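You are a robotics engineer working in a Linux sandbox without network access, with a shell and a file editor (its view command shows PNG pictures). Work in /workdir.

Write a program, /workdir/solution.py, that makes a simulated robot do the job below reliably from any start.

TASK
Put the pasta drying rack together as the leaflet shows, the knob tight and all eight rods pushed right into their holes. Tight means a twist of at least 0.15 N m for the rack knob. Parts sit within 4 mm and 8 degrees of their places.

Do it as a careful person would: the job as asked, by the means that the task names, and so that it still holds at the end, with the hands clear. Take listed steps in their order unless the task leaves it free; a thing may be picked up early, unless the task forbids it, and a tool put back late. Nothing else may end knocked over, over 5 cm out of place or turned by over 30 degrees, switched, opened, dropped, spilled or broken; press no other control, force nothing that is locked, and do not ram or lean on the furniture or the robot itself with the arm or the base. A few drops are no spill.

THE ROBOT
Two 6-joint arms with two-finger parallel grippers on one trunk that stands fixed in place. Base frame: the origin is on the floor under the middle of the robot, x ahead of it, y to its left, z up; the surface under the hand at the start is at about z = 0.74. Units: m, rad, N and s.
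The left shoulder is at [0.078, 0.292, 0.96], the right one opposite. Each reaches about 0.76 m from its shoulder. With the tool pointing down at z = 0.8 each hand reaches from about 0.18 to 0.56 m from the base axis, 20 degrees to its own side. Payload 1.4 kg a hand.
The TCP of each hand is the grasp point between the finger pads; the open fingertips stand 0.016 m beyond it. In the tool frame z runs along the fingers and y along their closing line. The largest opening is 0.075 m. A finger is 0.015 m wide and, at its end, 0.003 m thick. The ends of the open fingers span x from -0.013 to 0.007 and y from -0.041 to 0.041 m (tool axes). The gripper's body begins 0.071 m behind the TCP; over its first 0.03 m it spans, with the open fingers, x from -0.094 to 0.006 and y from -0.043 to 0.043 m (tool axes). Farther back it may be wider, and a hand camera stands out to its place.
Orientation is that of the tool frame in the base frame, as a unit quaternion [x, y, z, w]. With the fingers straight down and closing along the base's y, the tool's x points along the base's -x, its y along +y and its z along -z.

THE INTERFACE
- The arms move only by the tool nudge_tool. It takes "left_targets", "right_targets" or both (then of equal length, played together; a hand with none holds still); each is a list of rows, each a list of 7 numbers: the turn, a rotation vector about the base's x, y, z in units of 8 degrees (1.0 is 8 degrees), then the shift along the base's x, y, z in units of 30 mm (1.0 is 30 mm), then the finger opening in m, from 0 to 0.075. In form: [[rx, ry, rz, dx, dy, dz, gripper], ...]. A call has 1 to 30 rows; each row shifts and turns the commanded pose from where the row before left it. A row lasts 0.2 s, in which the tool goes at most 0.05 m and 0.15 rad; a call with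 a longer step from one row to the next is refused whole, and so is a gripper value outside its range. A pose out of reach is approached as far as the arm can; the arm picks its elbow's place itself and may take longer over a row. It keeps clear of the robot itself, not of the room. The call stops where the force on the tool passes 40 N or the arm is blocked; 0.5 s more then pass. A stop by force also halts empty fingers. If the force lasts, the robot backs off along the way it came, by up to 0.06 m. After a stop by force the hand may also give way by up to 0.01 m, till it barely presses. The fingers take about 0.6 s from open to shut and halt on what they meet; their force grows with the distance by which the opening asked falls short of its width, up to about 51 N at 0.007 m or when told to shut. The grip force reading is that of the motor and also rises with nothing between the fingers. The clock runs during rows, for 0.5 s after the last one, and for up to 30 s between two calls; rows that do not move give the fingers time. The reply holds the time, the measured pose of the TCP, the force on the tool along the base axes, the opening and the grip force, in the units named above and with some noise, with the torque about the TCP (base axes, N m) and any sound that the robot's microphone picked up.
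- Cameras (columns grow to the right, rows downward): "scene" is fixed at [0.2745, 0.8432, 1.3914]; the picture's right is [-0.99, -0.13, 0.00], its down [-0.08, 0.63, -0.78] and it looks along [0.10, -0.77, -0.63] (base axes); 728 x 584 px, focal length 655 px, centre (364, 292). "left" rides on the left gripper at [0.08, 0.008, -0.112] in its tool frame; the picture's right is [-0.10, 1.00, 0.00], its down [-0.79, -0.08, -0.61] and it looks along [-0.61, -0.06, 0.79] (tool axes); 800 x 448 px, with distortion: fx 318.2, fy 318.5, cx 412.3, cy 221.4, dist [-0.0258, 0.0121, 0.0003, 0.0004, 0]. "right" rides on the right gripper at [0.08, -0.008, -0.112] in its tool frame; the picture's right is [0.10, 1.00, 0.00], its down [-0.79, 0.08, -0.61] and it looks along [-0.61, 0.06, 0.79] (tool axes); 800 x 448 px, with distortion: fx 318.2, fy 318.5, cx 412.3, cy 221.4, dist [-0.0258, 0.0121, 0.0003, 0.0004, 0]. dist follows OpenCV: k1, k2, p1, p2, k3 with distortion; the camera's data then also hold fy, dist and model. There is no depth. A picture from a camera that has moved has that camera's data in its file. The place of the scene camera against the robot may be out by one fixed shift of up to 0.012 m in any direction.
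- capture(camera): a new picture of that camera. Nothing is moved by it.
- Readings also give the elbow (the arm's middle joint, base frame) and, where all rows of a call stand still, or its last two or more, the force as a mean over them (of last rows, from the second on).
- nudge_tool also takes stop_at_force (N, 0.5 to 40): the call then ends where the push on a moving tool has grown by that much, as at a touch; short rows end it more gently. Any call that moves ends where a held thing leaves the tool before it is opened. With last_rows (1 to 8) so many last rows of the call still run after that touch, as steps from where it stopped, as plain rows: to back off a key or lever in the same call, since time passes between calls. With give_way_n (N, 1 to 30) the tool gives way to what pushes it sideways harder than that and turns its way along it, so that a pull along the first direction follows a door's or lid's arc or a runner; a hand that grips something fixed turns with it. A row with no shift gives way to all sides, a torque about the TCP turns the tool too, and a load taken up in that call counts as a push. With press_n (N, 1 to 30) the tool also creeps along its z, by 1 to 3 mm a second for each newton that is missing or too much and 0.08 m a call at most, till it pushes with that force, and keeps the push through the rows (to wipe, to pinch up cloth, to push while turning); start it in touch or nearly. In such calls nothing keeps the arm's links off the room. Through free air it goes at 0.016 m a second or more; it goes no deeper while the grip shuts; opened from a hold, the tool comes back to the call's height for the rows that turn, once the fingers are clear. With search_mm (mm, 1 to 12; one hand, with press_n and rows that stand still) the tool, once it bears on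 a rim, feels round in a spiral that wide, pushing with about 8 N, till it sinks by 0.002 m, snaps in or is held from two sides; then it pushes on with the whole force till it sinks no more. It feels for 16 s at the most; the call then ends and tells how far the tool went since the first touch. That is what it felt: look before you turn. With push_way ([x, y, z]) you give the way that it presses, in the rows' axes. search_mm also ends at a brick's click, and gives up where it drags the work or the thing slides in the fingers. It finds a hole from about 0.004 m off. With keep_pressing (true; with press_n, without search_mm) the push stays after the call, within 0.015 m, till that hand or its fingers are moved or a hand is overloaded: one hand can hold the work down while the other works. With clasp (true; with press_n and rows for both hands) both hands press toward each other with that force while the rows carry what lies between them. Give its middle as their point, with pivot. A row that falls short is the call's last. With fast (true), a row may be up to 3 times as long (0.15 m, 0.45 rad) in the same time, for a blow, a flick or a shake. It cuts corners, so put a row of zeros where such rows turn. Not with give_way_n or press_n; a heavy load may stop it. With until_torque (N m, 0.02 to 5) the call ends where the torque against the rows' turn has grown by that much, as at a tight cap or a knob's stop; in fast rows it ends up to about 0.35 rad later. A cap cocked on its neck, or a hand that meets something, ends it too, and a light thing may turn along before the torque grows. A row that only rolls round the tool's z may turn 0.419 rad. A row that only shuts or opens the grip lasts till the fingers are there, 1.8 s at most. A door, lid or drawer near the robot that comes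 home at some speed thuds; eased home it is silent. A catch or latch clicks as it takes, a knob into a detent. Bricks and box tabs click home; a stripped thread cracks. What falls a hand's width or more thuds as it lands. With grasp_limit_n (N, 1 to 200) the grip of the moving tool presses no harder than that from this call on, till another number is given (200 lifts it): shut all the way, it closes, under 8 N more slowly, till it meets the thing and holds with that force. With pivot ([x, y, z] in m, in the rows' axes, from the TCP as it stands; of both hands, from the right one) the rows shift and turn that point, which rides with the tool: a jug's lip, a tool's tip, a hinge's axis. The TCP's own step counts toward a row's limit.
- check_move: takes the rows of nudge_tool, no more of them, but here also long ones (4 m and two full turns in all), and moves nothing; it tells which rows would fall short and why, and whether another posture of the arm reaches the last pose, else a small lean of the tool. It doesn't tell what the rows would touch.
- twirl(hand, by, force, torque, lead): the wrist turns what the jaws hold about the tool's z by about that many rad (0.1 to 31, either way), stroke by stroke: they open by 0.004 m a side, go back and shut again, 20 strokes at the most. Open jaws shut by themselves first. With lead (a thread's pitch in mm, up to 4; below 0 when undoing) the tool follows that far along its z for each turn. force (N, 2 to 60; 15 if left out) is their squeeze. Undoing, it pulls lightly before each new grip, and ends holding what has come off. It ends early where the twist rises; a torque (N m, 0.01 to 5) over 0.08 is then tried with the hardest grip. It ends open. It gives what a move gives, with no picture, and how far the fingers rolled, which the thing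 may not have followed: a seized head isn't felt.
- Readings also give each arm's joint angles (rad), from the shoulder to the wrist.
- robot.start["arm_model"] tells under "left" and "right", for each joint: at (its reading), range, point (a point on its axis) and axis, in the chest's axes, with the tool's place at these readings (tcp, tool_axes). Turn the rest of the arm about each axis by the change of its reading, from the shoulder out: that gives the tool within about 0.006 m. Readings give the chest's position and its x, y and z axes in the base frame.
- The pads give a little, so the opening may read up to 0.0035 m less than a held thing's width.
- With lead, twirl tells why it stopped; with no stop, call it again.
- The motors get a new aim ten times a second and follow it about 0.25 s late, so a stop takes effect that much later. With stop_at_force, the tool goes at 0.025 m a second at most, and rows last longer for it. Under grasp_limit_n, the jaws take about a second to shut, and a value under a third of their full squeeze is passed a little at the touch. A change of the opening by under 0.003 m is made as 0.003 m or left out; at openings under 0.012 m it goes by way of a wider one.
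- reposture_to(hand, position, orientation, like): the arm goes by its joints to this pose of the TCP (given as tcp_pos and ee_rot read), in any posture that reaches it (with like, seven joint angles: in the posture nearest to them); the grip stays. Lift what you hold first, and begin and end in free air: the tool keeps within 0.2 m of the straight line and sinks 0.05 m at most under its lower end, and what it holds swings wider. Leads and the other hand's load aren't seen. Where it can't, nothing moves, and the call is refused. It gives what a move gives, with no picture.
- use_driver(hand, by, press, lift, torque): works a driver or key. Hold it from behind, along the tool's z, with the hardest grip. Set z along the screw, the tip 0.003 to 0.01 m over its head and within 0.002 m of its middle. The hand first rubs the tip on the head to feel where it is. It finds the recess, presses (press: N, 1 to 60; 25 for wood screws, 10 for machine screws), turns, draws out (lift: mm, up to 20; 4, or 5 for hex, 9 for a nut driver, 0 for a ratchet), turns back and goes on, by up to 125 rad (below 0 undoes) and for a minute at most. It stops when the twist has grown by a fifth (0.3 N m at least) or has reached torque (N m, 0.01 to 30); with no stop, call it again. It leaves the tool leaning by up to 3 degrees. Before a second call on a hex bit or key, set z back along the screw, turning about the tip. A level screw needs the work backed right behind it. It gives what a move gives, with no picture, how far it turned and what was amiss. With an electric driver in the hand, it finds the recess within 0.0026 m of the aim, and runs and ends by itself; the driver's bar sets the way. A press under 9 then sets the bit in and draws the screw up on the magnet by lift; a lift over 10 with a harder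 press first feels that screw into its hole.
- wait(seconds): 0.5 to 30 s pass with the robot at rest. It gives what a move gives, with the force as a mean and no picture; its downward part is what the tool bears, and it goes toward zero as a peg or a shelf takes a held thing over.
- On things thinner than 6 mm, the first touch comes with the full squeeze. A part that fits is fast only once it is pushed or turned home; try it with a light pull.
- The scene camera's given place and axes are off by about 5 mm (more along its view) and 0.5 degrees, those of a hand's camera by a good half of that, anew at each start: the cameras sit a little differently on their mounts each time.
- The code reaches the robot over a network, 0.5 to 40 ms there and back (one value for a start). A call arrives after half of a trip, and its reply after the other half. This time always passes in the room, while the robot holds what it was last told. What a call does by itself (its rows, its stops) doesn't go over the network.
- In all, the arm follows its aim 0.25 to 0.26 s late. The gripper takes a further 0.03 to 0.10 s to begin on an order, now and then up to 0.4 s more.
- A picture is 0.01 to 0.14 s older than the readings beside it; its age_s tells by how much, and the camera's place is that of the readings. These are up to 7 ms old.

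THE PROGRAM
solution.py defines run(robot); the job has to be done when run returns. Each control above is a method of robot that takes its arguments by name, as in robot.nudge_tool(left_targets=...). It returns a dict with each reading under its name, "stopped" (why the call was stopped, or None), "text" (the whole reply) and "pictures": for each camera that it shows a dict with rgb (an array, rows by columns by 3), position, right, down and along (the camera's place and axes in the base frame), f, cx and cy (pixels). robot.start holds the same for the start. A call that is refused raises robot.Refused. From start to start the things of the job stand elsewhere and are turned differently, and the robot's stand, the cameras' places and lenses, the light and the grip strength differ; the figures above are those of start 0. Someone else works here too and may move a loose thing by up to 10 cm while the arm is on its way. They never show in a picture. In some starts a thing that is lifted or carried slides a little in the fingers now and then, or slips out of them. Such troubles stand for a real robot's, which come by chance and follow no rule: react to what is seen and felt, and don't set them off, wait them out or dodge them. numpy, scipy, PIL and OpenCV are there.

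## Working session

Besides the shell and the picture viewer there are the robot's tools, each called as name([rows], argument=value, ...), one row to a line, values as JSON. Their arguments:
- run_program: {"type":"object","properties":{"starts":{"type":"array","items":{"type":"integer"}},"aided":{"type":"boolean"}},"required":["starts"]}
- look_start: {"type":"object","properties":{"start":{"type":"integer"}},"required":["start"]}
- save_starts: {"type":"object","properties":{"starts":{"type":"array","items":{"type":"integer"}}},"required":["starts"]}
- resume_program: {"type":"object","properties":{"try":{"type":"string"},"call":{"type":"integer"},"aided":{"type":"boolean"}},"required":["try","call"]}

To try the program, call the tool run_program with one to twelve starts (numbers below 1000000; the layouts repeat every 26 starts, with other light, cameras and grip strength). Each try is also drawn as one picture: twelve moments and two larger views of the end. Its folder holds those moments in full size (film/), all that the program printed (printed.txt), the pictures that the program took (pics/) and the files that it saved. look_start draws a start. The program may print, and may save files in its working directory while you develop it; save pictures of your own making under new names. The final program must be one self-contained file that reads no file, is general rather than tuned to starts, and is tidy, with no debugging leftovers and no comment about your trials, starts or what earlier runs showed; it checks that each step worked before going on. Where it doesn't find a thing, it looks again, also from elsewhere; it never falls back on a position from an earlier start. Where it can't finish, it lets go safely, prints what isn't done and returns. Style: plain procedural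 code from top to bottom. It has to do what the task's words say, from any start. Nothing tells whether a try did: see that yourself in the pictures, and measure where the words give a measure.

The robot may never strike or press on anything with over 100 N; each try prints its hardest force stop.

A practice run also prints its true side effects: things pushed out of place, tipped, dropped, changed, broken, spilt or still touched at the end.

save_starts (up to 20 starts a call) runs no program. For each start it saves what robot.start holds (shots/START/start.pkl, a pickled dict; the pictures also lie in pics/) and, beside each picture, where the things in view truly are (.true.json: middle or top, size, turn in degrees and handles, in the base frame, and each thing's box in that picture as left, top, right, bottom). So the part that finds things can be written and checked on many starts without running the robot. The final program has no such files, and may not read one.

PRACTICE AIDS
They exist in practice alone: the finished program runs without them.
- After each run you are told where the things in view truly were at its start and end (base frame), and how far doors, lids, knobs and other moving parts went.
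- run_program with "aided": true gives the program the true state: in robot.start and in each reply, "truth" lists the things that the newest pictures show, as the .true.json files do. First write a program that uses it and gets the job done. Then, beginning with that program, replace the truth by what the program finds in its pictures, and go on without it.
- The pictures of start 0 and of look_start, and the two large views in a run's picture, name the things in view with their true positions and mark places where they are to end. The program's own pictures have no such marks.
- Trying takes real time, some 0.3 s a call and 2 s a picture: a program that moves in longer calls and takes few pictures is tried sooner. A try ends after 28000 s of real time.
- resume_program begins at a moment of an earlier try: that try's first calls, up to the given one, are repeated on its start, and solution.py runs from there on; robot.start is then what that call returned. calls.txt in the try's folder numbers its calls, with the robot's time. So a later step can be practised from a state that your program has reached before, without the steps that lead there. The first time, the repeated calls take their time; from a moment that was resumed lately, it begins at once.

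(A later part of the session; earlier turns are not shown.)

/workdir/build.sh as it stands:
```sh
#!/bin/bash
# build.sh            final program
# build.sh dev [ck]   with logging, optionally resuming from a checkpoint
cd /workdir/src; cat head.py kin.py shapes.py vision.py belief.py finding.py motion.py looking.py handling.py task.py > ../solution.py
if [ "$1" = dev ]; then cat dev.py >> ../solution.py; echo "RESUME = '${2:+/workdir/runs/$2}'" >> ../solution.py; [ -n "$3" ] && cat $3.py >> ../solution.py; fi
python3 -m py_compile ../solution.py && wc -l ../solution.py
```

```bash
cd /workdir && cat src/dev.py && ./build.sh dev && nproc
```

```text
# ================================================================ development only
import pickle, time, os, sys, json, traceback
np.set_printoptions(precision=2, suppress=True, linewidth=200)
DEV = {"calls": 0, "t": 0.0, "pics": 0, "log": None, "t0": time.time()}
SHORT = {LOWER: "LO", UPPER: "UP", POST: "PO", RED: "RE", SPACER: "SP", GREEN: "GR", KNOB: "KN", **{r: "r%d" % (i + 1) for i, r in enumerate(RODS)}}


def log(*a):
    if DEV["log"] is None:
        DEV["log"] = open("log.txt", "w")
    DEV["log"].write("[%d %.0fs|%.0f] " % (DEV["calls"], DEV["t"], time.time() - DEV["t0"]) + " ".join(map(str, a)) + "\n"); DEV["log"].flush()


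_print = print
def print(*a):
    log("PRINT", *a); _print("[%d]" % DEV["calls"], *a)
    if sys.exc_info()[0]: log("AT", " < ".join(f.name for f in traceback.extract_tb(sys.exc_info()[2])[::-1] if f.name != "g"))


def show(T):
    return "%s %s" % ((T[:3, 3] * 1e3).round(1), np.degrees(turn_vector(T)).round(1))


class Counted:
    def __init__(self, robot):
        self.robot, self.start, self.Refused = robot, robot.start, robot.Refused

    def __getattr__(self, name):
        def call(**kw):
            reply = getattr(self.robot, name)(**kw)
            DEV["calls"] += 1
            DEV["t"] = reply.get("t", DEV["t"])
            DEV["reply"] = reply
            if "truth" in reply:
                DEV["truth"] = reply["truth"]
                if name == "capture":
                    open("truth.jsonl", "a").write(json.dumps([DEV["calls"], reply["truth"]]) + "\n")
            if reply.get("stopped"):
                log("STOPPED", name, reply["stopped"])
            extra = [l for l in reply["text"].split("\n") if not l.startswith(("t:", "left_", "right_", "chest", "left joints", "right joints"))]
            if extra and name != "capture":
                log("TEXT", name, " | ".join(extra)[:400])
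            return reply
        return call


def overlay(pic, names, tag):
    im = cv2.resize(pic["rgb"], None, fx=1.5, fy=1.5, interpolation=cv2.INTER_CUBIC)
    for S in view_of(pic, names).values():
        for u, v in S["uv"]:
            cv2.circle(im, (int(round((u * 1.5 + .25) * 4)), int(round((v * 1.5 + .25) * 4))), 4, (0, 255, 255), -1, cv2.LINE_AA, 2)
    os.makedirs("ov", exist_ok=True)
    cv2.imwrite("ov/%03d_%s%s.jpg" % (DEV["calls"], pic["camera"], tag), im[..., ::-1], [cv2.IMWRITE_JPEG_QUALITY, 85])


def checkpoint(tag=""):
    os.makedirs("ck", exist_ok=True)
    start = {"pictures": {c: {k: (v if k != "rgb" else np.zeros(v.shape[:2] + (0,))) for k, v in p.items()} for c, p in WORLD["robot"].start["pictures"].items()}}
    pickle.dump((ARMS, THINGS, {k: v for k, v in WORLD.items() if k != "robot"}, start), open("ck/%03d%s.pkl" % (DEV["calls"], tag), "wb"))


def resume(robot, path):
    arms, things, world, start = pickle.load(open(path, "rb"))
    begin(robot) if "left" in robot.start.get("pictures", {}) else None
    ARMS.update(arms); THINGS.clear(); THINGS.update(things); WORLD.update(world)
    WORLD["robot"] = robot
    robot.start = start
    DEV["calls"] = int(os.path.basename(path).split("_")[0].split(".")[0])


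def held_note():
    out = []
    for hand in SIDE:
        for n in carried(hand):
            if n in SEAT and SEAT[n][0] in WORLD["rack"] and off_seat(n)[0] < 0.02:
                s = step_between(nearest_turn(n, seat(n)), where(n))
                out.append("%s %s %s" % (SHORT[n], (1e3 * s[:3]).round(1), np.degrees(s[3:]).round(1)))
            if n in RODS and hand in WORLD["pair"] and np.linalg.norm(tip_in(n, WORLD["pair"][hand])) < 0.04:
                out.append("%s %s" % (SHORT[n], (1e3 * tip_in(n, WORLD["pair"][hand])).round(1)))
    return " ".join(out)


_measure = measure
def measure(pic, names, need=0.62):
    if not os.path.exists("ck/%03d_m.pkl" % DEV["calls"]): checkpoint("_m")
    before = {n: inv(camera_state(pic)[0]) @ where(n) for n in names}
    scores = _measure(pic, names, need)
    C = inv(camera_state(pic)[0])
    log("  see", pic["camera"], " ".join("%s %.2f/%.1f" % (SHORT[n], s, 1e3 * np.linalg.norm((C @ where(n) - before[n])[:3, 3])) for n, s in scores.items()), "|", held_note())
    overlay(pic, known(), "")
    return scores


_follow = follow
def follow(paths, free=True, pushes=None, fingers_first=False, **options):
    if time.time() - DEV["t0"] > DEV.get("limit", 3500) + 100:
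        log("ABORT"); raise Abort()
    reply = _follow(paths, free, pushes, fingers_first, **options)
    if not free or held_note():
        log("  move", *["%s miss %s F%s M%.2f w%.1f" % (h, (1e3 * (tool_pose(h) - stand_pose(h) @ forward(h, Q[-1]))[:3, 3]).round(1), reply[h + "_wrist_force"], reply[h + "_moment"][2], 1e3 * ARMS[h]["width"]) for h, Q in paths.items()], "|", held_note())
    return reply


def brief(a):
    if isinstance(a, str): return SHORT.get(a, a)
    if isinstance(a, np.ndarray) and a.shape == (4, 4): return show(a)
    if isinstance(a, (float, bool, tuple)) or isinstance(a, np.ndarray) and a.size <= 6: return str(a)
    return ""


def logged(name, after=None):
    f = globals()[name]
    def g(*a, **k):
        if not after: log(name.upper(), *map(brief, a))
        r = f(*a, **k)
        if after: log(" ", name, after(r, *a))
        return r
    globals()[name] = g


for _n in "survey pick take_hold set_down move_aside draw_in make_way fit_on tighten turn_rack push_pair retake_rod inspect get_clear join_rack forget give_up".split(): logged(_n)
logged("choose_site", lambda r: show(WORLD["site"]) + str(WORLD["table"]) + "".join("\n    %s trim %s off %s" % (h, 1e3 * ARMS[h]["errors"][TRIM], 1e3 * ARMS[h]["errors"][OFFSET]) for h in SIDE))
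logged("check_knob", lambda r, h: round(r * 1e3, 1))
logged("search_in_hand", lambda r, p, n, s: (r, show(THINGS[n]["T"])))
def rod_report():
    out = []
    for hole, rod in WORLD["holes"].items():
        t = [x["centre"] for x in DEV.get("truth", []) if x["name"] == "drying rod"]
        hub = [x["centre"] for x in DEV.get("truth", []) if x["name"] == hole[0]]
        s = "%s %.1f off %.1f" % (SHORT[rod], 1e3 * tip_in(rod, hole)[2], 1e3 * np.linalg.norm((where(rod) - hole_pose(hole, HOLE_DEPTH))[:3, 3]))
        if t and hub:
            d = np.array(min(t, key=lambda c: np.linalg.norm(c - where(rod)[:3, 3]))) - hub[0]
            s += " (true r %.1f z %.0f)" % (1e3 * np.hypot(d[0], d[1]), 1e3 * d[2])
        out.append(s)
    return " | ".join(out)
logged("check_rods", lambda r, rods: rod_report())
logged("relocate_rack", lambda r, p, poses: (r, len(poses), show(where(LOWER))))
logged("seated", lambda r, n: (SHORT[n], r, np.round(np.multiply(off_seat(n), [1e3, 1e3, 57]), 1).tolist()))
logged("enter", lambda r, n, T: SHORT[n] + " " + show(T))
logged("grip", lambda r, h, o: "%s %.1f" % (h, 1e3 * ARMS[h]["width"]))

class Abort(Exception): pass


_next_step = next_step
def next_step():
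    checkpoint(); log("STEP")
    if time.time() - DEV["t0"] > DEV.get("limit", 3500) or WORLD["failures"] > DEV.get("fails", 4):
        log("ABORT"); raise Abort()
    _next_step()


def run(robot):
    robot = Counted(robot)
    try:
        DEV["t0"] = time.time()
        if RESUME: resume(robot, "/workdir/runs/" + [r for r in RESUME.replace("/workdir/runs/", "").split(",") if r.split("/")[0].split("_")[1] == os.getcwd().split("_")[-1]][0])
        else: begin(robot)
        work(robot)
        log("END"); checkpoint()
        if "truth" in DEV: picture("scene")
    except Abort:
        if "truth" in DEV: picture("scene")
    except Exception:
        log(traceback.format_exc()); raise
2763 ../solution.py
2
```

run_program(starts=[9,13,39,19,15,20,4,5,6,8,10,21], aided=true)

```text
start 9: the program ran to its end; ended at 384 s after 438 calls; force stops 0; side effects: pasta post is still touched; picture: runs/045_start9/film.png
truly, at the start (base frame, m): lower foot bar middle [0.37, -0.069, 0.754], turned 95.0 degrees; upper foot bar middle [0.5, -0.058, 0.754], turned -81.0 degrees; rack post middle [0.462, 0.11, 0.753], turned -91.0 degrees; red hub middle [0.395, -0.318, 0.752], turned -85.0 degrees; white spacer middle [0.703, -0.057, 0.757], turned 160.0 degrees; green hub middle [0.626, -0.214, 0.752], turned -157.0 degrees; drying rod middle [0.468, 0.246, 0.759], turned -70.0 degrees; drying rod middle [0.507, 0.26, 0.759], turned -70.0 degrees; drying rod middle [0.548, 0.274, 0.759], turned -70.0 degrees; drying rod middle [0.587, 0.288, 0.759], turned -70.0 degrees; drying rod middle [0.409, -0.513, 0.759], turned -56.0 degrees; drying rod middle [0.444, -0.489, 0.759], turned -56.0 degrees; drying rod middle [0.48, -0.465, 0.759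], turned -56.0 degrees; drying rod middle [0.514, -0.442, 0.759], turned -56.0 degrees; rack knob middle [0.644, -0.321, 0.756], turned 136.0 degrees; rod rest middle [0.527, 0.267, 0.75], turned -70.0 degrees
truly, at the end (base frame, m): lower foot bar middle [0.475, -0.052, 0.754], turned 48.0 degrees; upper foot bar middle [0.476, -0.052, 0.754], turned 138.0 degrees; rack post middle [0.478, -0.053, 0.921], turned -131.0 degrees; red hub middle [0.395, -0.318, 0.752], turned -85.0 degrees; white spacer middle [0.603, -0.049, 0.757], turned 160.0 degrees; green hub middle [0.626, -0.214, 0.752], turned -157.0 degrees; drying rod middle [0.468, 0.246, 0.759], turned -70.0 degrees; drying rod middle [0.507, 0.26, 0.759], turned -70.0 degrees; drying rod middle [0.548, 0.274, 0.759], turned -70.0 degrees; drying rod middle [0.587, 0.288, 0.759], turned -70.0 degrees; drying rod middle [0.409, -0.513, 0.759], turned -56.0 degrees; drying rod middle [0.444, -0.489, 0.759], turned -56.0 degrees; drying rod middle [0.48, -0.465, 0.759], turned -56.0 degrees; drying rod middle [0.514, -0.442, 0.759], turned -56.0 degrees; rack knob middle [0.644, -0.321, 0.756], turned 136.0 degrees; rod rest middle [0.527, 0.267, 0.75], turned -70.0 degrees
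[39] Setback: the lower foot bar is not where it was
[170] Setback: the rack post does not go on
[241] Setback: the rack post does not go on
[309] Setback: the rack post does not go on
[369] Setback: the rack post does not go on
[434] Setback: the rack post does not go on

start 13: the program ran to its end; ended at 861 s after 579 calls; force stops 0; side effects: none; picture: runs/045_start13/film.png
truly, at the start (base frame, m): lower foot bar middle [0.579, 0.06, 0.754], turned -106.0 degrees; upper foot bar middle [0.436, 0.053, 0.754], turned -97.0 degrees; rack post middle [0.576, 0.31, 0.753], turned -93.0 degrees; red hub middle [0.498, -0.159, 0.752], turned -91.0 degrees; white spacer middle [0.719, 0.118, 0.757], turned -144.0 degrees; green hub middle [0.699, -0.118, 0.752], turned 96.0 degrees; drying rod middle [0.453, 0.454, 0.759], turned -95.0 degrees; drying rod middle [0.495, 0.45, 0.759], turned -95.0 degrees; drying rod middle [0.538, 0.446, 0.759], turned -95.0 degrees; drying rod middle [0.58, 0.443, 0.759], turned -95.0 degrees; drying rod middle [0.426, -0.282, 0.759], turned -90.0 degrees; drying rod middle [0.468, -0.282, 0.759], turned -90.0 degrees; drying rod middle [0.511, -0.282, 0.759], turned -90.0 degrees; drying rod middle [0.553, -0.282, 0.759], turned -90.0 degrees; rack knob middle [0.692, 0.039, 0.756], turned -5.0 degrees; rod rest middle [0.489, -0.282, 0.75], turned -90.0 degrees
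truly, at the end (base frame, m): lower foot bar middle [0.474, -0.002, 0.754], turned -45.0 degrees; upper foot bar middle [0.474, -0.002, 0.754], turned 45.0 degrees; rack post middle [0.474, -0.002, 0.876], turned -46.0 degrees; red hub middle [0.475, -0.002, 0.93], turned 43.0 degrees; white spacer middle [0.474, -0.002, 0.959], turned -46.0 degrees; green hub middle [0.475, -0.002, 0.988], turned -178.0 degrees; drying rod middle [0.418, -0.06, 0.926], turned -134.0 degrees; drying rod middle [0.527, -0.064, 0.926], turned -51.0 degrees; drying rod middle [0.555, 0.001, 0.984], turned 2.0 degrees; drying rod middle [0.473, 0.079, 0.985], turned 91.0 degrees; drying rod middle [0.534, 0.053, 0.926], turned 43.0 degrees; drying rod middle [0.421, 0.059, 0.926], turned 131.0 degrees; drying rod middle [0.393, -0.002, 0.984], turned 179.0 degrees; drying rod middle [0.475, -0.083, 0.985], turned -90.0 degrees; rack knob middle [0.474, -0.002, 1.016], turned 51.0 degrees; rod rest middle [0.513, 0.448, 0.75], turned -95.0 degrees
[577] The rack is together, its knob tight and its eight rods home.

start 39: the program ran to its end; ended at 425 s after 525 calls; force stops 0; side effects: pasta post is still touched; picture: runs/045_start39/film.png
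truly, at the start (base frame, m): lower foot bar middle [0.579, 0.06, 0.754], turned -106.0 degrees; upper foot bar middle [0.436, 0.053, 0.754], turned -97.0 degrees; rack post middle [0.576, 0.31, 0.753], turned -93.0 degrees; red hub middle [0.498, -0.159, 0.752], turned -91.0 degrees; white spacer middle [0.719, 0.118, 0.757], turned -144.0 degrees; green hub middle [0.699, -0.118, 0.752], turned 96.0 degrees; drying rod middle [0.453, 0.454, 0.759], turned -95.0 degrees; drying rod middle [0.495, 0.45, 0.759], turned -95.0 degrees; drying rod middle [0.538, 0.446, 0.759], turned -95.0 degrees; drying rod middle [0.58, 0.443, 0.759], turned -95.0 degrees; drying rod middle [0.426, -0.282, 0.759], turned -90.0 degrees; drying rod middle [0.468, -0.282, 0.759], turned -90.0 degrees; drying rod middle [0.511, -0.282, 0.759], turned -90.0 degrees; drying rod middle [0.553, -0.282, 0.759], turned -90.0 degrees; rack knob middle [0.692, 0.039, 0.756], turned -5.0 degrees; rod rest middle [0.489, -0.282, 0.75], turned -90.0 degrees
truly, at the end (base frame, m): lower foot bar middle [0.513, -0.04, 0.754], turned -132.0 degrees; upper foot bar middle [0.514, -0.04, 0.754], turned -42.0 degrees; rack post middle [0.516, -0.041, 0.922], turned -132.0 degrees; red hub middle [0.498, -0.159, 0.752], turned -91.0 degrees; white spacer middle [0.65, 0.107, 0.757], turned -130.0 degrees; green hub middle [0.699, -0.118, 0.752], turned 96.0 degrees; drying rod middle [0.453, 0.454, 0.759], turned -95.0 degrees; drying rod middle [0.495, 0.45, 0.759], turned -95.0 degrees; drying rod middle [0.538, 0.446, 0.759], turned -95.0 degrees; drying rod middle [0.58, 0.443, 0.759], turned -95.0 degrees; drying rod middle [0.426, -0.282, 0.759], turned -90.0 degrees; drying rod middle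 [0.468, -0.282, 0.759], turned -90.0 degrees; drying rod middle [0.511, -0.282, 0.759], turned -90.0 degrees; drying rod middle [0.553, -0.282, 0.759], turned -90.0 degrees; rack knob middle [0.692, 0.039, 0.756], turned -5.0 degrees; rod rest middle [0.489, -0.282, 0.75], turned -90.0 degrees
[41] Setback: the lower foot bar is not where it was
[197] Setback: the rack post does not go on
[277] Setback: the rack post does not go on
[363] Setback: the rack post does not go on
[433] Setback: the rack post does not go on
[521] Setback: the rack post does not go on

start 19: the program ran to its end; ended at 321 s after 254 calls; force stops 0; side effects: pasta spacer is still touched; picture: runs/045_start19/film.png
truly, at the start (base frame, m): lower foot bar middle [0.549, -0.093, 0.754], turned 81.0 degrees; upper foot bar middle [0.451, -0.161, 0.754], turned 88.0 degrees; rack post middle [0.581, 0.138, 0.753], turned -86.0 degrees; red hub middle [0.618, -0.286, 0.752], turned 136.0 degrees; white spacer middle [0.786, -0.263, 0.757], turned 11.0 degrees; green hub middle [0.738, -0.4, 0.752], turned 8.0 degrees; drying rod middle [0.418, 0.249, 0.759], turned -73.0 degrees; drying rod middle [0.458, 0.261, 0.759], turned -73.0 degrees; drying rod middle [0.499, 0.273, 0.759], turned -73.0 degrees; drying rod middle [0.54, 0.286, 0.759], turned -73.0 degrees; drying rod middle [0.439, -0.48, 0.759], turned -75.0 degrees; drying rod middle [0.48, -0.469, 0.759], turned -75.0 degrees; drying rod middle [0.521, -0.458, 0.759], turned -75.0 degrees; drying rod middle [0.561, -0.447, 0.759], turned -75.0 degrees; rack knob middle [0.656, -0.127, 0.756], turned 34.0 degrees; rod rest middle [0.479, 0.267, 0.75], turned -73.0 degrees
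truly, at the end (base frame, m): lower foot bar middle [0.426, -0.006, 0.754], turned 46.0 degrees; upper foot bar middle [0.426, -0.006, 0.754], turned -44.0 degrees; rack post middle [0.426, -0.006, 0.876], turned -134.0 degrees; red hub middle [0.426, -0.006, 0.93], turned -133.0 degrees; white spacer middle [0.646, -0.263, 0.793], turned 123.0 degrees; green hub middle [0.645, -0.385, 0.752], turned 6.0 degrees; drying rod middle [0.418, 0.249, 0.759], turned -73.0 degrees; drying rod middle [0.458, 0.261, 0.759], turned -73.0 degrees; drying rod middle [0.499, 0.273, 0.759], turned -73.0 degrees; drying rod middle [0.54, 0.286, 0.759], turned -73.0 degrees; drying rod middle [0.439, -0.48, 0.759], turned -75.0 degrees; drying rod middle [0.48, -0.469, 0.759], turned -75.0 degrees; drying rod middle [0.521, -0.458, 0.759], turned -75.0 degrees; drying rod middle [0.561, -0.447, 0.759], turned -75.0 degrees; rack knob middle [0.656, -0.127, 0.756], turned 34.0 degrees; rod rest middle [0.5, -0.463, 0.75], turned -75.0 degrees
[239] Setback: there is no place to put the white spacer down
[242] Setback: there is no place to put the white spacer down
[245] Setback: there is no place to put the white spacer down
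[248] Setback: there is no place to put the white spacer down
[251] Setback: there is no place to put the white spacer down

start 15: the program ran to its end; ended at 907 s after 639 calls; force stops 0; side effects: none; picture: runs/045_start15/film.png
truly, at the start (base frame, m): lower foot bar middle [0.605, 0.135, 0.754], turned 91.0 degrees; upper foot bar middle [0.439, 0.11, 0.754], turned 89.0 degrees; rack post middle [0.529, 0.311, 0.753], turned -90.0 degrees; red hub middle [0.61, -0.177, 0.752], turned -115.0 degrees; white spacer middle [0.691, 0.167, 0.757], turned 135.0 degrees; green hub middle [0.53, -0.039, 0.752], turned -70.0 degrees; drying rod middle [0.421, 0.469, 0.759], turned -112.0 degrees; drying rod middle [0.46, 0.454, 0.759], turned -112.0 degrees; drying rod middle [0.5, 0.438, 0.759], turned -112.0 degrees; drying rod middle [0.539, 0.422, 0.759], turned -112.0 degrees; drying rod middle [0.374, -0.213, 0.759], turned -113.0 degrees; drying rod middle [0.413, -0.229, 0.759], turned -113.0 degrees; drying rod middle [0.452, -0.246, 0.759], turned -113.0 degrees; drying rod middle [0.491, -0.262, 0.759], turned -113.0 degrees; rack knob middle [0.723, -0.114, 0.756], turned 63.0 degrees; rod rest middle [0.432, -0.237, 0.75], turned -113.0 degrees
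truly, at the end (base frame, m): lower foot bar middle [0.428, 0.001, 0.754], turned -44.0 degrees; upper foot bar middle [0.428, 0.001, 0.754], turned -134.0 degrees; rack post middle [0.428, 0.001, 0.876], turned -45.0 degrees; red hub middle [0.428, 0.001, 0.93], turned -46.0 degrees; white spacer middle [0.428, 0.001, 0.959], turned -136.0 degrees; green hub middle [0.429, 0.001, 0.988], turned 1.0 degrees; drying rod middle [0.369, -0.054, 0.926], turned -138.0 degrees; drying rod middle [0.483, -0.058, 0.926], turned -48.0 degrees; drying rod middle [0.509, 0.002, 0.984], turned 1.0 degrees; drying rod middle [0.428, 0.082, 0.985], turned 90.0 degrees; drying rod middle [0.486, 0.058, 0.926], turned 45.0 degrees; drying rod middle [0.372, 0.059, 0.926], turned 134.0 degrees; drying rod middle [0.347, 0.001, 0.984], turned 180.0 degrees; drying rod middle [0.429, -0.08, 0.984], turned -90.0 degrees; rack knob middle [0.428, 0.001, 1.016], turned 129.0 degrees; rod rest middle [0.482, 0.445, 0.75], turned -112.0 degrees
[637] The rack is together, its knob tight and its eight rods home.

start 20: the program ran to its end; ended at 889 s after 648 calls; force stops 0; side effects: none; picture: runs/045_start20/film.png
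truly, at the start (base frame, m): lower foot bar middle [0.665, -0.015, 0.754], turned 112.0 degrees; upper foot bar middle [0.462, 0.018, 0.754], turned -27.0 degrees; rack post middle [0.478, 0.21, 0.753], turned -93.0 degrees; red hub middle [0.39, -0.151, 0.752], turned 152.0 degrees; white spacer middle [0.328, -0.239, 0.757], turned -63.0 degrees; green hub middle [0.541, -0.134, 0.752], turned 30.0 degrees; drying rod middle [0.423, 0.378, 0.759], turned -115.0 degrees; drying rod middle [0.461, 0.36, 0.759], turned -115.0 degrees; drying rod middle [0.5, 0.341, 0.759], turned -115.0 degrees; drying rod middle [0.538, 0.323, 0.759], turned -115.0 degrees; drying rod middle [0.438, -0.272, 0.759], turned -127.0 degrees; drying rod middle [0.472, -0.298, 0.759], turned -127.0 degrees; drying rod middle [0.506, -0.324, 0.759], turned -127.0 degrees; drying rod middle [0.539, -0.349, 0.759], turned -127.0 degrees; rack knob middle [0.691, -0.218, 0.756], turned 159.0 degrees; rod rest middle [0.489, -0.311, 0.75], turned -127.0 degrees
truly, at the end (base frame, m): lower foot bar middle [0.422, -0.003, 0.754], turned -43.0 degrees; upper foot bar middle [0.422, -0.003, 0.754], turned 47.0 degrees; rack post middle [0.422, -0.003, 0.876], turned -44.0 degrees; red hub middle [0.421, -0.004, 0.93], turned -134.0 degrees; white spacer middle [0.422, -0.003, 0.959], turned 45.0 degrees; green hub middle [0.421, -0.003, 0.988], turned 1.0 degrees; drying rod middle [0.364, -0.06, 0.926], turned -136.0 degrees; drying rod middle [0.477, -0.062, 0.926], turned -47.0 degrees; drying rod middle [0.502, -0.004, 0.984], turned 0.0 degrees; drying rod middle [0.422, 0.077, 0.984], turned 90.0 degrees; drying rod middle [0.478, 0.055, 0.926], turned 46.0 degrees; drying rod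 middle [0.362, 0.051, 0.926], turned 138.0 degrees; drying rod middle [0.34, -0.004, 0.984], turned -180.0 degrees; drying rod middle [0.422, -0.085, 0.984], turned -90.0 degrees; rack knob middle [0.422, -0.003, 1.016], turned -114.0 degrees; rod rest middle [0.48, 0.35, 0.75], turned -115.0 degrees
[119] Setback: the rack post does not sit in its place
[646] The rack is together, its knob tight and its eight rods home.

start 4: the program ran to its end; ended at 416 s after 509 calls; force stops 0; side effects: pasta post is still touched; picture: runs/045_start4/film.png
truly, at the start (base frame, m): lower foot bar middle [0.507, -0.07, 0.754], turned -83.0 degrees; upper foot bar middle [0.367, -0.021, 0.754], turned -91.0 degrees; rack post middle [0.456, 0.168, 0.753], turned -76.0 degrees; red hub middle [0.494, -0.268, 0.752], turned -145.0 degrees; white spacer middle [0.692, -0.365, 0.757], turned 123.0 degrees; green hub middle [0.616, 0.0, 0.752], turned 20.0 degrees; drying rod middle [0.446, 0.339, 0.759], turned -101.0 degrees; drying rod middle [0.487, 0.331, 0.759], turned -101.0 degrees; drying rod middle [0.529, 0.322, 0.759], turned -101.0 degrees; drying rod middle [0.57, 0.314, 0.759], turned -101.0 degrees; drying rod middle [0.367, -0.448, 0.759], turned -81.0 degrees; drying rod middle [0.408, -0.441, 0.759], turned -81.0 degrees; drying rod middle [0.45, -0.434, 0.759], turned -81.0 degrees; drying rod middle [0.492, -0.428, 0.759], turned -81.0 degrees; rack knob middle [0.579, -0.146, 0.756], turned 156.0 degrees; rod rest middle [0.508, 0.326, 0.75], turned -101.0 degrees
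truly, at the end (base frame, m): lower foot bar middle [0.44, -0.013, 0.754], turned -135.0 degrees; upper foot bar middle [0.44, -0.013, 0.754], turned 135.0 degrees; rack post middle [0.444, -0.012, 0.919], turned -135.0 degrees; red hub middle [0.494, -0.268, 0.752], turned -145.0 degrees; white spacer middle [0.692, -0.365, 0.757], turned 123.0 degrees; green hub middle [0.616, 0.0, 0.752], turned 20.0 degrees; drying rod middle [0.446, 0.339, 0.759], turned -101.0 degrees; drying rod middle [0.487, 0.331, 0.759], turned -101.0 degrees; drying rod middle [0.529, 0.322, 0.759], turned -101.0 degrees; drying rod middle [0.57, 0.314, 0.759], turned -101.0 degrees; rack knob middle [0.579, -0.146, 0.756], turned 156.0 degrees; rod rest middle [0.429, -0.438, 0.75], turned -81.0 degrees; rod rest middle [0.508, 0.326, 0.75], turned -101.0 degrees; leaflet middle [0.845, -0.126, 0.873], turned -93.0 degrees
[44] Setback: the lower foot bar is not where it was
[217] Setback: the rack post does not go on
[298] Setback: the rack post does not go on
[370] Setback: the rack post does not go on
[438] Setback: the rack post does not go on
[505] Setback: the rack post does not go on

start 5: the program ran to its end; ended at 430 s after 521 calls; force stops 0; side effects: pasta post is still touched; picture: runs/045_start5/film.png
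truly, at the start (base frame, m): lower foot bar middle [0.491, -0.12, 0.754], turned 92.0 degrees; upper foot bar middle [0.405, -0.113, 0.754], turned -94.0 degrees; rack post middle [0.513, 0.175, 0.753], turned -101.0 degrees; red hub middle [0.573, 0.038, 0.752], turned 134.0 degrees; white spacer middle [0.571, -0.115, 0.757], turned -55.0 degrees; green hub middle [0.752, -0.314, 0.752], turned -91.0 degrees; drying rod middle [0.503, 0.368, 0.759], turned -125.0 degrees; drying rod middle [0.538, 0.343, 0.759], turned -125.0 degrees; drying rod middle [0.573, 0.319, 0.759], turned -125.0 degrees; drying rod middle [0.607, 0.294, 0.759], turned -125.0 degrees; drying rod middle [0.366, -0.428, 0.759], turned -93.0 degrees; drying rod middle [0.407, -0.43, 0.759], turned -93.0 degrees; drying rod middle [0.45, -0.432, 0.759], turned -93.0 degrees; drying rod middle [0.492, -0.434, 0.759], turned -93.0 degrees; rack knob middle [0.554, -0.348, 0.756], turned 5.0 degrees; rod rest middle [0.429, -0.431, 0.75], turned -93.0 degrees
truly, at the end (base frame, m): lower foot bar middle [0.442, -0.023, 0.754], turned 47.0 degrees; upper foot bar middle [0.443, -0.023, 0.754], turned 137.0 degrees; rack post middle [0.446, -0.023, 0.918], turned -133.0 degrees; red hub middle [0.573, 0.038, 0.752], turned 134.0 degrees; white spacer middle [0.571, -0.115, 0.757], turned -55.0 degrees; green hub middle [0.659, -0.31, 0.752], turned -90.0 degrees; drying rod middle [0.503, 0.368, 0.759], turned -125.0 degrees; drying rod middle [0.538, 0.343, 0.759], turned -125.0 degrees; drying rod middle [0.573, 0.319, 0.759], turned -125.0 degrees; drying rod middle [0.607, 0.294, 0.759], turned -125.0 degrees; drying rod middle [0.366, -0.428, 0.759], turned -93.0 degrees; drying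 rod middle [0.407, -0.43, 0.759], turned -93.0 degrees; drying rod middle [0.45, -0.432, 0.759], turned -93.0 degrees; drying rod middle [0.492, -0.434, 0.759], turned -93.0 degrees; rack knob middle [0.554, -0.348, 0.756], turned 5.0 degrees; rod rest middle [0.429, -0.431, 0.75], turned -93.0 degrees
[53] Setback: the lower foot bar is not where it was
[234] Setback: the rack post does not go on
[302] Setback: the rack post does not go on
[375] Setback: the rack post does not go on
[448] Setback: the rack post does not go on
[517] Setback: the rack post does not go on

start 6: the program ran to its end; ended at 362 s after 437 calls; force stops 0; side effects: pasta post is still touched; picture: runs/045_start6/film.png
truly, at the start (base frame, m): lower foot bar middle [0.552, 0.181, 0.754], turned 9.0 degrees; upper foot bar middle [0.394, -0.008, 0.754], turned 81.0 degrees; rack post middle [0.447, 0.251, 0.753], turned -90.0 degrees; red hub middle [0.672, -0.251, 0.752], turned 58.0 degrees; white spacer middle [0.268, -0.198, 0.757], turned 85.0 degrees; green hub middle [0.653, 0.059, 0.752], turned 59.0 degrees; drying rod middle [0.469, 0.352, 0.759], turned -70.0 degrees; drying rod middle [0.508, 0.366, 0.759], turned -70.0 degrees; drying rod middle [0.549, 0.38, 0.759], turned -70.0 degrees; drying rod middle [0.588, 0.394, 0.759], turned -70.0 degrees; drying rod middle [0.341, -0.352, 0.759], turned -85.0 degrees; drying rod middle [0.382, -0.348, 0.759], turned -85.0 degrees; drying rod middle [0.425, -0.345, 0.759], turned -85.0 degrees; drying rod middle [0.467, -0.341, 0.759], turned -85.0 degrees; rack knob middle [0.563, -0.132, 0.756], turned 12.0 degrees; rod rest middle [0.404, -0.347, 0.75], turned -85.0 degrees
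truly, at the end (base frame, m): lower foot bar middle [0.431, -0.017, 0.754], turned 47.0 degrees; upper foot bar middle [0.431, -0.017, 0.754], turned -43.0 degrees; rack post middle [0.435, -0.017, 0.92], turned -133.0 degrees; red hub middle [0.672, -0.251, 0.752], turned 58.0 degrees; white spacer middle [0.268, -0.198, 0.757], turned 85.0 degrees; green hub middle [0.653, 0.059, 0.752], turned 59.0 degrees; drying rod middle [0.469, 0.352, 0.759], turned -70.0 degrees; drying rod middle [0.508, 0.366, 0.759], turned -70.0 degrees; drying rod middle [0.549, 0.38, 0.759], turned -70.0 degrees; drying rod middle [0.588, 0.394, 0.759], turned -70.0 degrees; drying rod middle [0.341, -0.352, 0.759], turned -85.0 degrees; drying rod middle [0.425, -0.345, 0.759], turned -85.0 degrees; drying rod middle [0.467, -0.341, 0.759], turned -85.0 degrees; rack knob middle [0.563, -0.132, 0.756], turned 12.0 degrees; rod rest middle [0.404, -0.347, 0.75], turned -85.0 degrees; leaflet middle [0.844, 0.078, 0.873], turned -90.0 degrees
[146] Setback: the rack post does not go on
[234] Setback: the rack post does not go on
[315] Setback: the rack post does not go on
[370] Setback: the rack post does not go on
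[433] Setback: the rack post does not go on

start 8: the program ran to its end; ended at 875 s after 601 calls; force stops 0; side effects: none; picture: runs/045_start8/film.png
truly, at the start (base frame, m): lower foot bar middle [0.594, 0.026, 0.754], turned -166.0 degrees; upper foot bar middle [0.402, 0.05, 0.754], turned -98.0 degrees; rack post middle [0.503, 0.235, 0.753], turned -103.0 degrees; red hub middle [0.506, -0.154, 0.752], turned 35.0 degrees; white spacer middle [0.49, -0.067, 0.757], turned -55.0 degrees; green hub middle [0.628, -0.189, 0.752], turned -33.0 degrees; drying rod middle [0.41, 0.403, 0.759], turned -103.0 degrees; drying rod middle [0.451, 0.394, 0.759], turned -103.0 degrees; drying rod middle [0.493, 0.384, 0.759], turned -103.0 degrees; drying rod middle [0.534, 0.375, 0.759], turned -103.0 degrees; drying rod middle [0.377, -0.316, 0.759], turned -115.0 degrees; drying rod middle [0.415, -0.334, 0.759], turned -115.0 degrees; drying rod middle [0.453, -0.352, 0.759], turned -115.0 degrees; drying rod middle [0.491, -0.37, 0.759], turned -115.0 degrees; rack knob middle [0.634, -0.344, 0.756], turned 130.0 degrees; rod rest middle [0.434, -0.343, 0.75], turned -115.0 degrees
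truly, at the end (base frame, m): lower foot bar middle [0.412, 0.014, 0.754], turned -43.0 degrees; upper foot bar middle [0.412, 0.014, 0.754], turned 48.0 degrees; rack post middle [0.412, 0.014, 0.876], turned -43.0 degrees; red hub middle [0.412, 0.014, 0.93], turned 137.0 degrees; white spacer middle [0.412, 0.014, 0.959], turned 47.0 degrees; green hub middle [0.412, 0.014, 0.988], turned 92.0 degrees; drying rod middle [0.355, -0.043, 0.926], turned -136.0 degrees; drying rod middle [0.469, -0.044, 0.926], turned -47.0 degrees; drying rod middle [0.493, 0.018, 0.984], turned 3.0 degrees; drying rod middle [0.409, 0.095, 0.984], turned 92.0 degrees; drying rod middle [0.467, 0.074, 0.926], turned 47.0 degrees; drying rod middle [0.352, 0.069, 0.926], turned 138.0 degrees; drying rod middle [0.331, 0.01, 0.984], turned -177.0 degrees; drying rod middle [0.414, -0.067, 0.985], turned -89.0 degrees; rack knob middle [0.412, 0.014, 1.016], turned -113.0 degrees; rod rest middle [0.431, -0.342, 0.75], turned -115.0 degrees
[110] Setback: a move was stopped: stopped in row 4 (left hand): the held thing left the tool; the commanded pose is now the measured one
[599] The rack is together, its knob tight and its eight rods home.

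start 10: the program ran to its end; ended at 1139 s after 952 calls; force stops 0; side effects: none; picture: runs/045_start10/film.png
truly, at the start (base frame, m): lower foot bar middle [0.535, 0.069, 0.754], turned -91.0 degrees; upper foot bar middle [0.426, 0.059, 0.754], turned 77.0 degrees; rack post middle [0.535, 0.243, 0.753], turned -90.0 degrees; red hub middle [0.641, 0.089, 0.752], turned 99.0 degrees; white spacer middle [0.341, -0.234, 0.757], turned -48.0 degrees; green hub middle [0.672, -0.226, 0.752], turned 43.0 degrees; drying rod middle [0.473, 0.395, 0.759], turned -112.0 degrees; drying rod middle [0.512, 0.379, 0.759], turned -112.0 degrees; drying rod middle [0.552, 0.363, 0.759], turned -112.0 degrees; drying rod middle [0.591, 0.347, 0.759], turned -112.0 degrees; drying rod middle [0.419, -0.239, 0.759], turned -100.0 degrees; drying rod middle [0.46, -0.246, 0.759], turned -100.0 degrees; drying rod middle [0.502, -0.253, 0.759], turned -100.0 degrees; drying rod middle [0.544, -0.26, 0.759], turned -100.0 degrees; rack knob middle [0.639, -0.029, 0.756], turned 6.0 degrees; rod rest middle [0.481, -0.249, 0.75], turned -100.0 degrees
truly, at the end (base frame, m): lower foot bar middle [0.461, -0.034, 0.754], turned 135.0 degrees; upper foot bar middle [0.461, -0.034, 0.754], turned 46.0 degrees; rack post middle [0.461, -0.034, 0.876], turned -45.0 degrees; red hub middle [0.461, -0.034, 0.93], turned 134.0 degrees; white spacer middle [0.461, -0.034, 0.959], turned 43.0 degrees; green hub middle [0.461, -0.033, 0.988], turned 90.0 degrees; drying rod middle [0.405, -0.092, 0.926], turned -134.0 degrees; drying rod middle [0.515, -0.095, 0.926], turned -50.0 degrees; drying rod middle [0.543, -0.031, 0.984], turned 2.0 degrees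; drying rod middle [0.461, 0.048, 0.985], turned 90.0 degrees; drying rod middle [0.52, 0.022, 0.926], turned 43.0 degrees; drying rod middle [0.406, 0.026, 0.926], turned 133.0 degrees; drying rod middle [0.38, -0.03, 0.984], turned 177.0 degrees; drying rod middle [0.461, -0.114, 0.985], turned -90.0 degrees; rack knob middle [0.461, -0.034, 1.016], turned 22.0 degrees; rod rest middle [0.529, 0.372, 0.75], turned -111.0 degrees
[47] Setback: the upper foot bar is not where it was
[200] Setback: the rack post does not go on
[288] Setback: the rack post does not go on
[367] Setback: the rack post does not go on
[433] Setback: the rack post does not sit in its place
[950] The rack is together, its knob tight and its eight rods home.

start 21: the program ran to its end; ended at 862 s after 621 calls; force stops 0; side effects: none; picture: runs/045_start21/film.png
truly, at the start (base frame, m): lower foot bar middle [0.559, 0.014, 0.754], turned -90.0 degrees; upper foot bar middle [0.407, 0.003, 0.754], turned 64.0 degrees; rack post middle [0.454, 0.198, 0.753], turned -105.0 degrees; red hub middle [0.357, -0.196, 0.752], turned -24.0 degrees; white spacer middle [0.66, 0.084, 0.757], turned -107.0 degrees; green hub middle [0.7, -0.081, 0.752], turned 46.0 degrees; drying rod middle [0.473, 0.38, 0.759], turned -75.0 degrees; drying rod middle [0.513, 0.39, 0.759], turned -75.0 degrees; drying rod middle [0.555, 0.401, 0.759], turned -75.0 degrees; drying rod middle [0.595, 0.412, 0.759], turned -75.0 degrees; drying rod middle [0.465, -0.252, 0.759], turned -122.0 degrees; drying rod middle [0.501, -0.275, 0.759], turned -122.0 degrees; drying rod middle [0.537, -0.298, 0.759], turned -122.0 degrees; drying rod middle [0.572, -0.32, 0.759], turned -122.0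 degrees; rack knob middle [0.674, -0.178, 0.756], turned 117.0 degrees; rod rest middle [0.534, 0.396, 0.75], turned -75.0 degrees
truly, at the end (base frame, m): lower foot bar middle [0.416, 0.004, 0.754], turned -44.0 degrees; upper foot bar middle [0.416, 0.004, 0.754], turned -133.0 degrees; rack post middle [0.416, 0.004, 0.876], turned -45.0 degrees; red hub middle [0.416, 0.004, 0.93], turned 45.0 degrees; white spacer middle [0.416, 0.004, 0.959], turned -45.0 degrees; green hub middle [0.416, 0.004, 0.988], turned 90.0 degrees; drying rod middle [0.357, -0.052, 0.926], turned 44.0 degrees; drying rod middle [0.472, -0.054, 0.926], turned 135.0 degrees; drying rod middle [0.497, 0.003, 0.984], turned 180.0 degrees; drying rod middle [0.416, 0.085, 0.984], turned -90.0 degrees; drying rod middle [0.472, 0.062, 0.926], turned 46.0 degrees; drying rod middle [0.356, 0.059, 0.926], turned 137.0 degrees; drying rod middle [0.335, 0.002, 0.984], turned -178.0 degrees; drying rod middle [0.415, -0.077, 0.985], turned -90.0 degrees; rack knob middle [0.416, 0.004, 1.016], turned -153.0 degrees; rod rest middle [0.531, 0.395, 0.75], turned -75.0 degrees
[247] Setback: the rack knob is not where it was
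[619] The rack is together, its knob tight and its eight rods home.
```

```bash
cd /workdir && grep -n "FIT_ON PO" runs/045_start6/log.txt | head -2; awk '/FIT_ON PO/{c++} c==1' runs/045_start6/log.txt | head -90 | cut -c1-220
```

```text
94:[81 110s|259] FIT_ON PO
169:[150 160s|371] FIT_ON PO
[81 110s|259] FIT_ON PO
[82 115s|264]   move left miss [-1.2  2.1 -4.4] F[0.8, -0.2, 1.1] M0.06 w25.5 | PO [-1.3  2.1 41.5] [0.4 0.7 0.1]
[83 115s|265]   see left PO 0.76/0.2 | PO [-1.2  2.  41.7] [0.3 0.6 0.1]
[84 119s|269]   move right miss [-1.6 -1.5 -2. ] F[0.0, -1.4, 1.1] M0.00 w74.7 | PO [-1.4  2.  41.5] [0.3 0.7 0.1]
[85 119s|272]   see right PO 0.93/2.4 LO 0.97/1.6 UP 0.98/1.7 KN 0.91/1.7 GR 0.95/1.7 r4 0.80/1.4 | PO [-2.1  2.4 44.1] [ 0.1  0.7 -1.1]
[86 119s|274]   see left PO 0.76/0.2 | PO [-2.   2.3 43.9] [ 0.1  0.6 -1. ]
[87 121s|275]   move left miss [-1.4  0.5 -2.4] F[-0.1, -0.4, 1.5] M-0.06 w25.5 | PO [-1.5  0.5 28.6] [ 0.3  0.3 -0. ]
[88 121s|277]   see right PO 0.88/0.6 LO 0.97/0.3 UP 0.97/0.3 KN 0.88/0.3 GR 0.95/0.3 r4 0.79/0.3 | PO [-1.7 -0.  28.8] [ 0.3  0.5 -0.1]
[89 121s|279]   see left PO 0.82/0.2 | PO [-1.6 -0.1 28.9] [ 0.4  0.5 -0.1]
[90 122s|280]   move left miss [ 0.2 -0.2 -0.9] F[0.5, -1.5, -1.1] M-0.04 w25.5 | PO [ 0.  -0.2 30.7] [-0.   0.   0.3]
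[91 122s|282]   see right PO 0.87/0.4 LO 0.97/0.1 UP 0.98/0.1 KN 0.92/0.1 GR 0.94/0.1 r4 0.81/0.1 | PO [-0.2 -0.3 30.4] [-0.1 -0.   0.3]
[92 122s|284]   see left PO 0.82/0.1 | PO [-0.2 -0.4 30.4] [-0.1 -0.   0.3]
[93 124s|285]   move left miss [-0.  -0.  -0.1] F[0.4, -0.1, 0.2] M0.00 w25.5 | PO [-0.1 -0.3 30.4] [-0.1 -0.1  0.3]
[94 124s|286]   see right PO 0.88/0.2 LO 0.97/0.1 UP 0.98/0.1 KN 0.97/0.1 GR 0.93/0.1 r4 0.80/0.1 | PO [-0.3 -0.4 30.3] [-0.1 -0.   0.3]
[95 124s|288]   see left PO 0.85/0.1 | PO [-0.2 -0.4 30.3] [-0.1 -0.   0.3]
[96 125s|290]   move left miss [ 1.1 -1.3  6.2] F[-2.1, 0.2, 2.1] M-0.01 w25.5 | PO [ 1.6 -1.9 26. ] [-0.6 -0.9  0.2]
[97 127s|292]   move left miss [ 0.1 -1.4  1.4] F[-0.1, -0.1, -3.1] M0.06 w25.5 | PO [ 0.1 -1.5 32.5] [-0.3 -0.6 -0.1]
[98 127s|294]   see right PO 0.91/0.4 LO 0.97/3.6 UP 0.98/3.7 KN 0.97/0.1 GR 0.94/0.1 r4 0.84/0.2 | PO [-3.2  0.5 32.7] [-0.4 -0.6 -0.4]
[99 127s|295]   see left PO 0.73/0.1 | PO [-3.2  0.4 32.6] [-0.4 -0.7 -0.4]
[99 127s|296]   search_in_hand (False, '[3.5 0.1 5.8] [   0.3 -100.    -0.2]')
[100 128s|297]   move left miss [-0.9  0.1  1.1] F[-0.5, 1.1, -2.6] M-0.02 w25.5 | PO [-1.1 -0.3 32.7] [-0.1 -0.3 -0.3]
[101 129s|298]   move left miss [-0.5 -0.3  0.1] F[0.4, -0.4, -3.4] M0.01 w25.5 | PO [-1.2 -0.2 32.8] [-0.  -0.2 -0.3]
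[102 130s|299]   move left miss [ 0.4 -0.1  0. ] F[-1.3, -0.5, -2.3] M-0.01 w25.5 | PO [-0.4  0.  32.8] [-0.  -0.3 -0.2]
[103 130s|301]   see right PO 0.97/0.5 LO 0.98/0.1 UP 0.98/0.1 KN 0.91/0.1 GR 0.95/0.1 r4 0.83/0.2 | PO [-0.3 -0.1 33.1] [-0.1 -0.3 -0.1]
[104 130s|302]   see left PO 0.80/0.1 | PO [-0.3 -0.2 33.1] [ 0.  -0.2 -0.1]
[105 132s|304]   move left miss [ 2.1 -0.7  7.8] F[-2.9, 0.4, 0.9] M0.01 w25.5 | PO [ 2.7 -1.4 27.6] [-0.6 -1.   0.1]
[106 133s|306]   move left miss [ 0.5 -1.2  0.2] F[-0.1, -0.6, -3.3] M0.02 w25.5 | PO [ 0.5 -1.2 31.3] [-0.1 -0.2 -0.3]
[107 133s|308]   see right PO 0.87/0.3 LO 0.97/0.2 UP 0.98/0.3 KN 0.91/0.1 GR 0.93/0.1 r4 0.81/0.1 | PO [ 0.3 -1.3 31.3] [-0.2 -0.2 -0.3]
[108 133s|310]   see left PO 0.84/0.0 | PO [ 0.4 -1.3 31.4] [-0.1 -0.1 -0.3]
[109 134s|311]   move left miss [ 0.5 -0.5  1.1] F[1.0, -0.1, -3.0] M-0.02 w25.5 | PO [ 0.8 -0.8 32.2] [-0.1 -0.1  0. ]
[110 135s|312]   move left miss [-0.2  0.2 -0.3] F[-0.2, 0.2, -2.3] M0.01 w25.5 | PO [ 0.2 -0.3 30.3] [0.3 0.5 0. ]
[111 136s|313]   move left miss [-0.2  0.2 -0.7] F[-1.3, 0.1, -1.7] M0.01 w25.5 | PO [ 0.2 -0.4 30.6] [0.2 0.4 0. ]
[112 136s|314]   see right PO 0.88/0.1 LO 0.96/0.0 UP 0.98/0.1 KN 0.86/0.1 GR 0.93/0.1 r4 0.80/0.1 | PO [ 0.1 -0.3 30.6] [0.2 0.4 0. ]
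[113 136s|315]   see left PO 0.84/0.1 | PO [ 0.1 -0.3 30.6] [0.2 0.4 0.1]
[114 137s|316]   move left miss [-0.3  0.1  0.4] F[0.1, -0.1, -3.1] M0.00 w25.5 | PO [ 0.  -0.4 31.6] [0.1 0.3 0. ]
[115 138s|317]   move left miss [ 0.  -0.2 -0.1] F[-0.5, 0.5, -1.8] M-0.02 w25.5 | PO [ 0.1 -0.5 31.5] [0.1 0.3 0. ]
[116 138s|318]   move left miss [-0.2  0.1  1. ] F[1.5, -1.0, -3.3] M0.01 w25.5 | PO [-0.  -0.3 32.5] [0.2 0.2 0. ]
[117 138s|319]   see right PO 0.95/0.1 LO 0.97/0.0 UP 0.98/0.0 KN 0.96/0.1 GR 0.94/0.1 r4 0.78/0.1 | PO [-0.  -0.3 32.4] [0.2 0.2 0. ]
[118 138s|321]   see left PO 0.82/0.1 | PO [-0.  -0.3 32.5] [0.2 0.2 0. ]
[119 141s|323]   move left miss [ 2.1 -1.4  7.7] F[-2.9, 2.2, 3.2] M0.03 w25.5 | PO [ 3.2 -2.4 27.6] [-0.5 -0.8  0. ]
[120 142s|326]   move left miss [-0.3  0.1 -2.6] F[1.6, -1.0, -2.8] M0.03 w25.5 | PO [-0.3  0.1 28.4] [0.2 0.3 0. ]
[121 142s|327]   see right PO 0.90/0.2 LO 0.97/0.4 UP 0.98/0.4 KN 0.95/0.1 GR 0.93/0.1 r4 0.79/0.1 | PO [-0.6  0.  28.5] [0.2 0.3 0. ]
[122 142s|329]   see left PO 0.83/0.0 | PO [-0.6  0.  28.5] [0.2 0.3 0. ]
[123 143s|330]   move left miss [-0.6  0.5 -2.6] F[-0.1, -1.2, -2.2] M0.02 w25.5 | PO [-1.   0.3 28.8] [ 0.3  0.4 -0. ]
[124 144s|331]   move left miss [ 0.1  0.1 -0. ] F[1.3, -0.5, -0.5] M0.06 w25.5 | PO [ 0.   0.1 31. ] [-0.1  0.1  0.1]
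[125 144s|333]   see right PO 0.88/0.4 LO 0.97/0.0 UP 0.98/0.0 KN 0.83/0.1 GR 0.92/0.1 r4 0.82/0.1 | PO [-0.2  0.3 30.7] [0.  0.2 0.2]
[126 144s|335]   see left PO 0.81/0.1 | PO [-0.2  0.3 30.7] [-0.   0.1  0.2]
[127 146s|337]   move left miss [ 2.  -1.4  7.6] F[-0.4, 0.7, 2.8] M0.02 w25.5 | PO [ 2.7 -1.8 27.4] [-0.9 -1.   0.2]
[128 147s|338]   move left miss [ 0.4  0.5 -1.7] F[0.2, -0.8, -2.3] M0.06 w25.5 | PO [ 0.4  0.5 29.3] [0.1 0.  0. ]
[129 147s|340]   see right PO 0.88/0.3 LO 0.97/0.1 UP 0.98/0.1 KN 0.92/0.1 GR 0.92/0.1 r4 0.80/0.1 | PO [ 0.4  0.4 29.6] [ 0.  -0.  -0.1]
[130 147s|342]   see left PO 0.84/0.0 | PO [ 0.4  0.4 29.6] [ 0.1  0.  -0.1]
[131 149s|343]   move left miss [ 0.6 -1.3  8. ] F[-1.8, 0.7, 2.6] M0.00 w25.5 | PO [ 1.3 -1.8 27.8] [-0.5 -0.7 -0.5]
[132 150s|345]   move left miss [-0.1  0.9 -0.5] F[1.0, -1.0, -3.6] M0.00 w25.5 | PO [-0.1  1.  30.5] [0.4 0.4 0. ]
[133 150s|347]   see right PO 0.87/0.3 LO 0.98/0.4 UP 0.98/0.4 KN 0.94/0.1 GR 0.93/0.1 r4 0.84/0.1 | PO [-0.3  0.8 30.4] [0.3 0.3 0. ]
[134 150s|349]   see left PO 0.85/0.1 | PO [-0.3  0.8 30.4] [0.3 0.3 0. ]
[135 152s|350]   move left miss [-0.4  0.2 -1. ] F[0.7, -0.2, -3.4] M0.01 w25.5 | PO [-0.3  0.4 31.2] [-0.1  0.4  0.1]
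[136 152s|351]   move left miss [-0.2  0.3 -0.9] F[-0.4, 0.7, -2.7] M0.00 w25.5 | PO [-0.   0.5 31.3] [0.2 0.1 0.1]
[137 153s|351]   move left miss [-0.2 -1.  -0. ] F[-0.4, 0.9, -3.0] M0.01 w25.5 | PO [-0.3 -1.1 32.2] [ 0.1  0.1 -0.2]
[138 153s|353]   see right PO 0.89/0.2 LO 0.97/0.1 UP 0.98/0.1 KN 0.96/0.1 GR 0.94/0.1 r4 0.83/0.1 | PO [-0.4 -1.1 32.3] [ 0.1  0.  -0.2]
[139 153s|354]   see left PO 0.85/0.1 | PO [-0.3 -1.1 32.3] [ 0.1  0.1 -0.2]
[140 154s|356]   move left miss [0.1 0.1 0.4] F[0.0, 0.3, -1.9] M0.00 w25.5 | PO [ 0.3 -0.4 32.8] [0.1 0.  0.1]
[141 155s|356]   move left miss [ 0.2 -0.   0.8] F[-0.5, 0.0, 1.7] M0.03 w25.5 | PO [ 0.5 -0.3 32.6] [ 0.1 -0.1  0.1]
[142 156s|357]   move left miss [ 0.2 -0.1  1.1] F[0.7, -0.9, 0.4] M0.02 w25.5 | PO [ 0.6 -0.4 32.6] [ 0.1 -0.1  0.1]
[143 156s|359]   see right PO 0.95/0.2 LO 0.96/0.1 UP 0.98/0.1 KN 0.95/0.0 GR 0.92/0.0 r4 0.84/0.0 | PO [ 0.5 -0.3 32.5] [ 0.  -0.1  0.1]
[144 156s|361]   see left PO 0.76/0.1 | PO [ 0.6 -0.3 32.5] [ 0.  -0.1  0.1]
[145 157s|362]   move left miss [-0.  -0.   0.8] F[-2.0, 0.8, 0.8] M-0.01 w25.5 | PO [ 0.3 -0.3 31.5] [0.1 0.  0.1]
[146 159s|364]   move left miss [ 2.1 -1.7  8.1] F[0.6, -0.2, 2.1] M0.04 w25.5 | PO [ 3.2 -2.4 27.9] [-0.8 -1.1  0.1]
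[146 159s|364] PRINT Setback: the rack post does not go on
[146 159s|364] AT fit_on < next_step < next_step < work
[146 159s|364] GET_CLEAR
[147 160s|366]   move left miss [ 0.7 -1.   1.5] F[0.1, -0.5, -2.3] M0.03 w25.5 | PO [ 3.9 -3.4 47.5] [-0.9 -1.1  0. ]
[148 160s|367]   see left  | PO [ 3.9 -3.4 47.5] [-0.9 -1.1  0. ]
[149 160s|369]   see right LO 0.96/0.3 UP 0.98/0.3 GR 0.94/0.1 KN 0.96/0.1 r1 0.85/0.1 r2 0.78/0.1 r3 0.79/0.1 r4 0.82/0.1 | PO [ 3.8 -3.1 47.5] [-0.9 -1.1  0. ]
[149 160s|369] STEP
[150 160s|371]   see scene LO 0.86/0.4 UP 0.94/0.4 RE 0.94/0.1 SP 0.89/0.1 GR 0.94/0.1 KN 0.96/0.1 r1 0.88/0.1 r2 0.86/0.1 r3 0.90/0.1 r4 0.87/0.1 r5 0.89/0.1 r6 0.90/0.1 | PO [ 4.  -2.9 47.5] [-0.9 -1.1  0.1]
```

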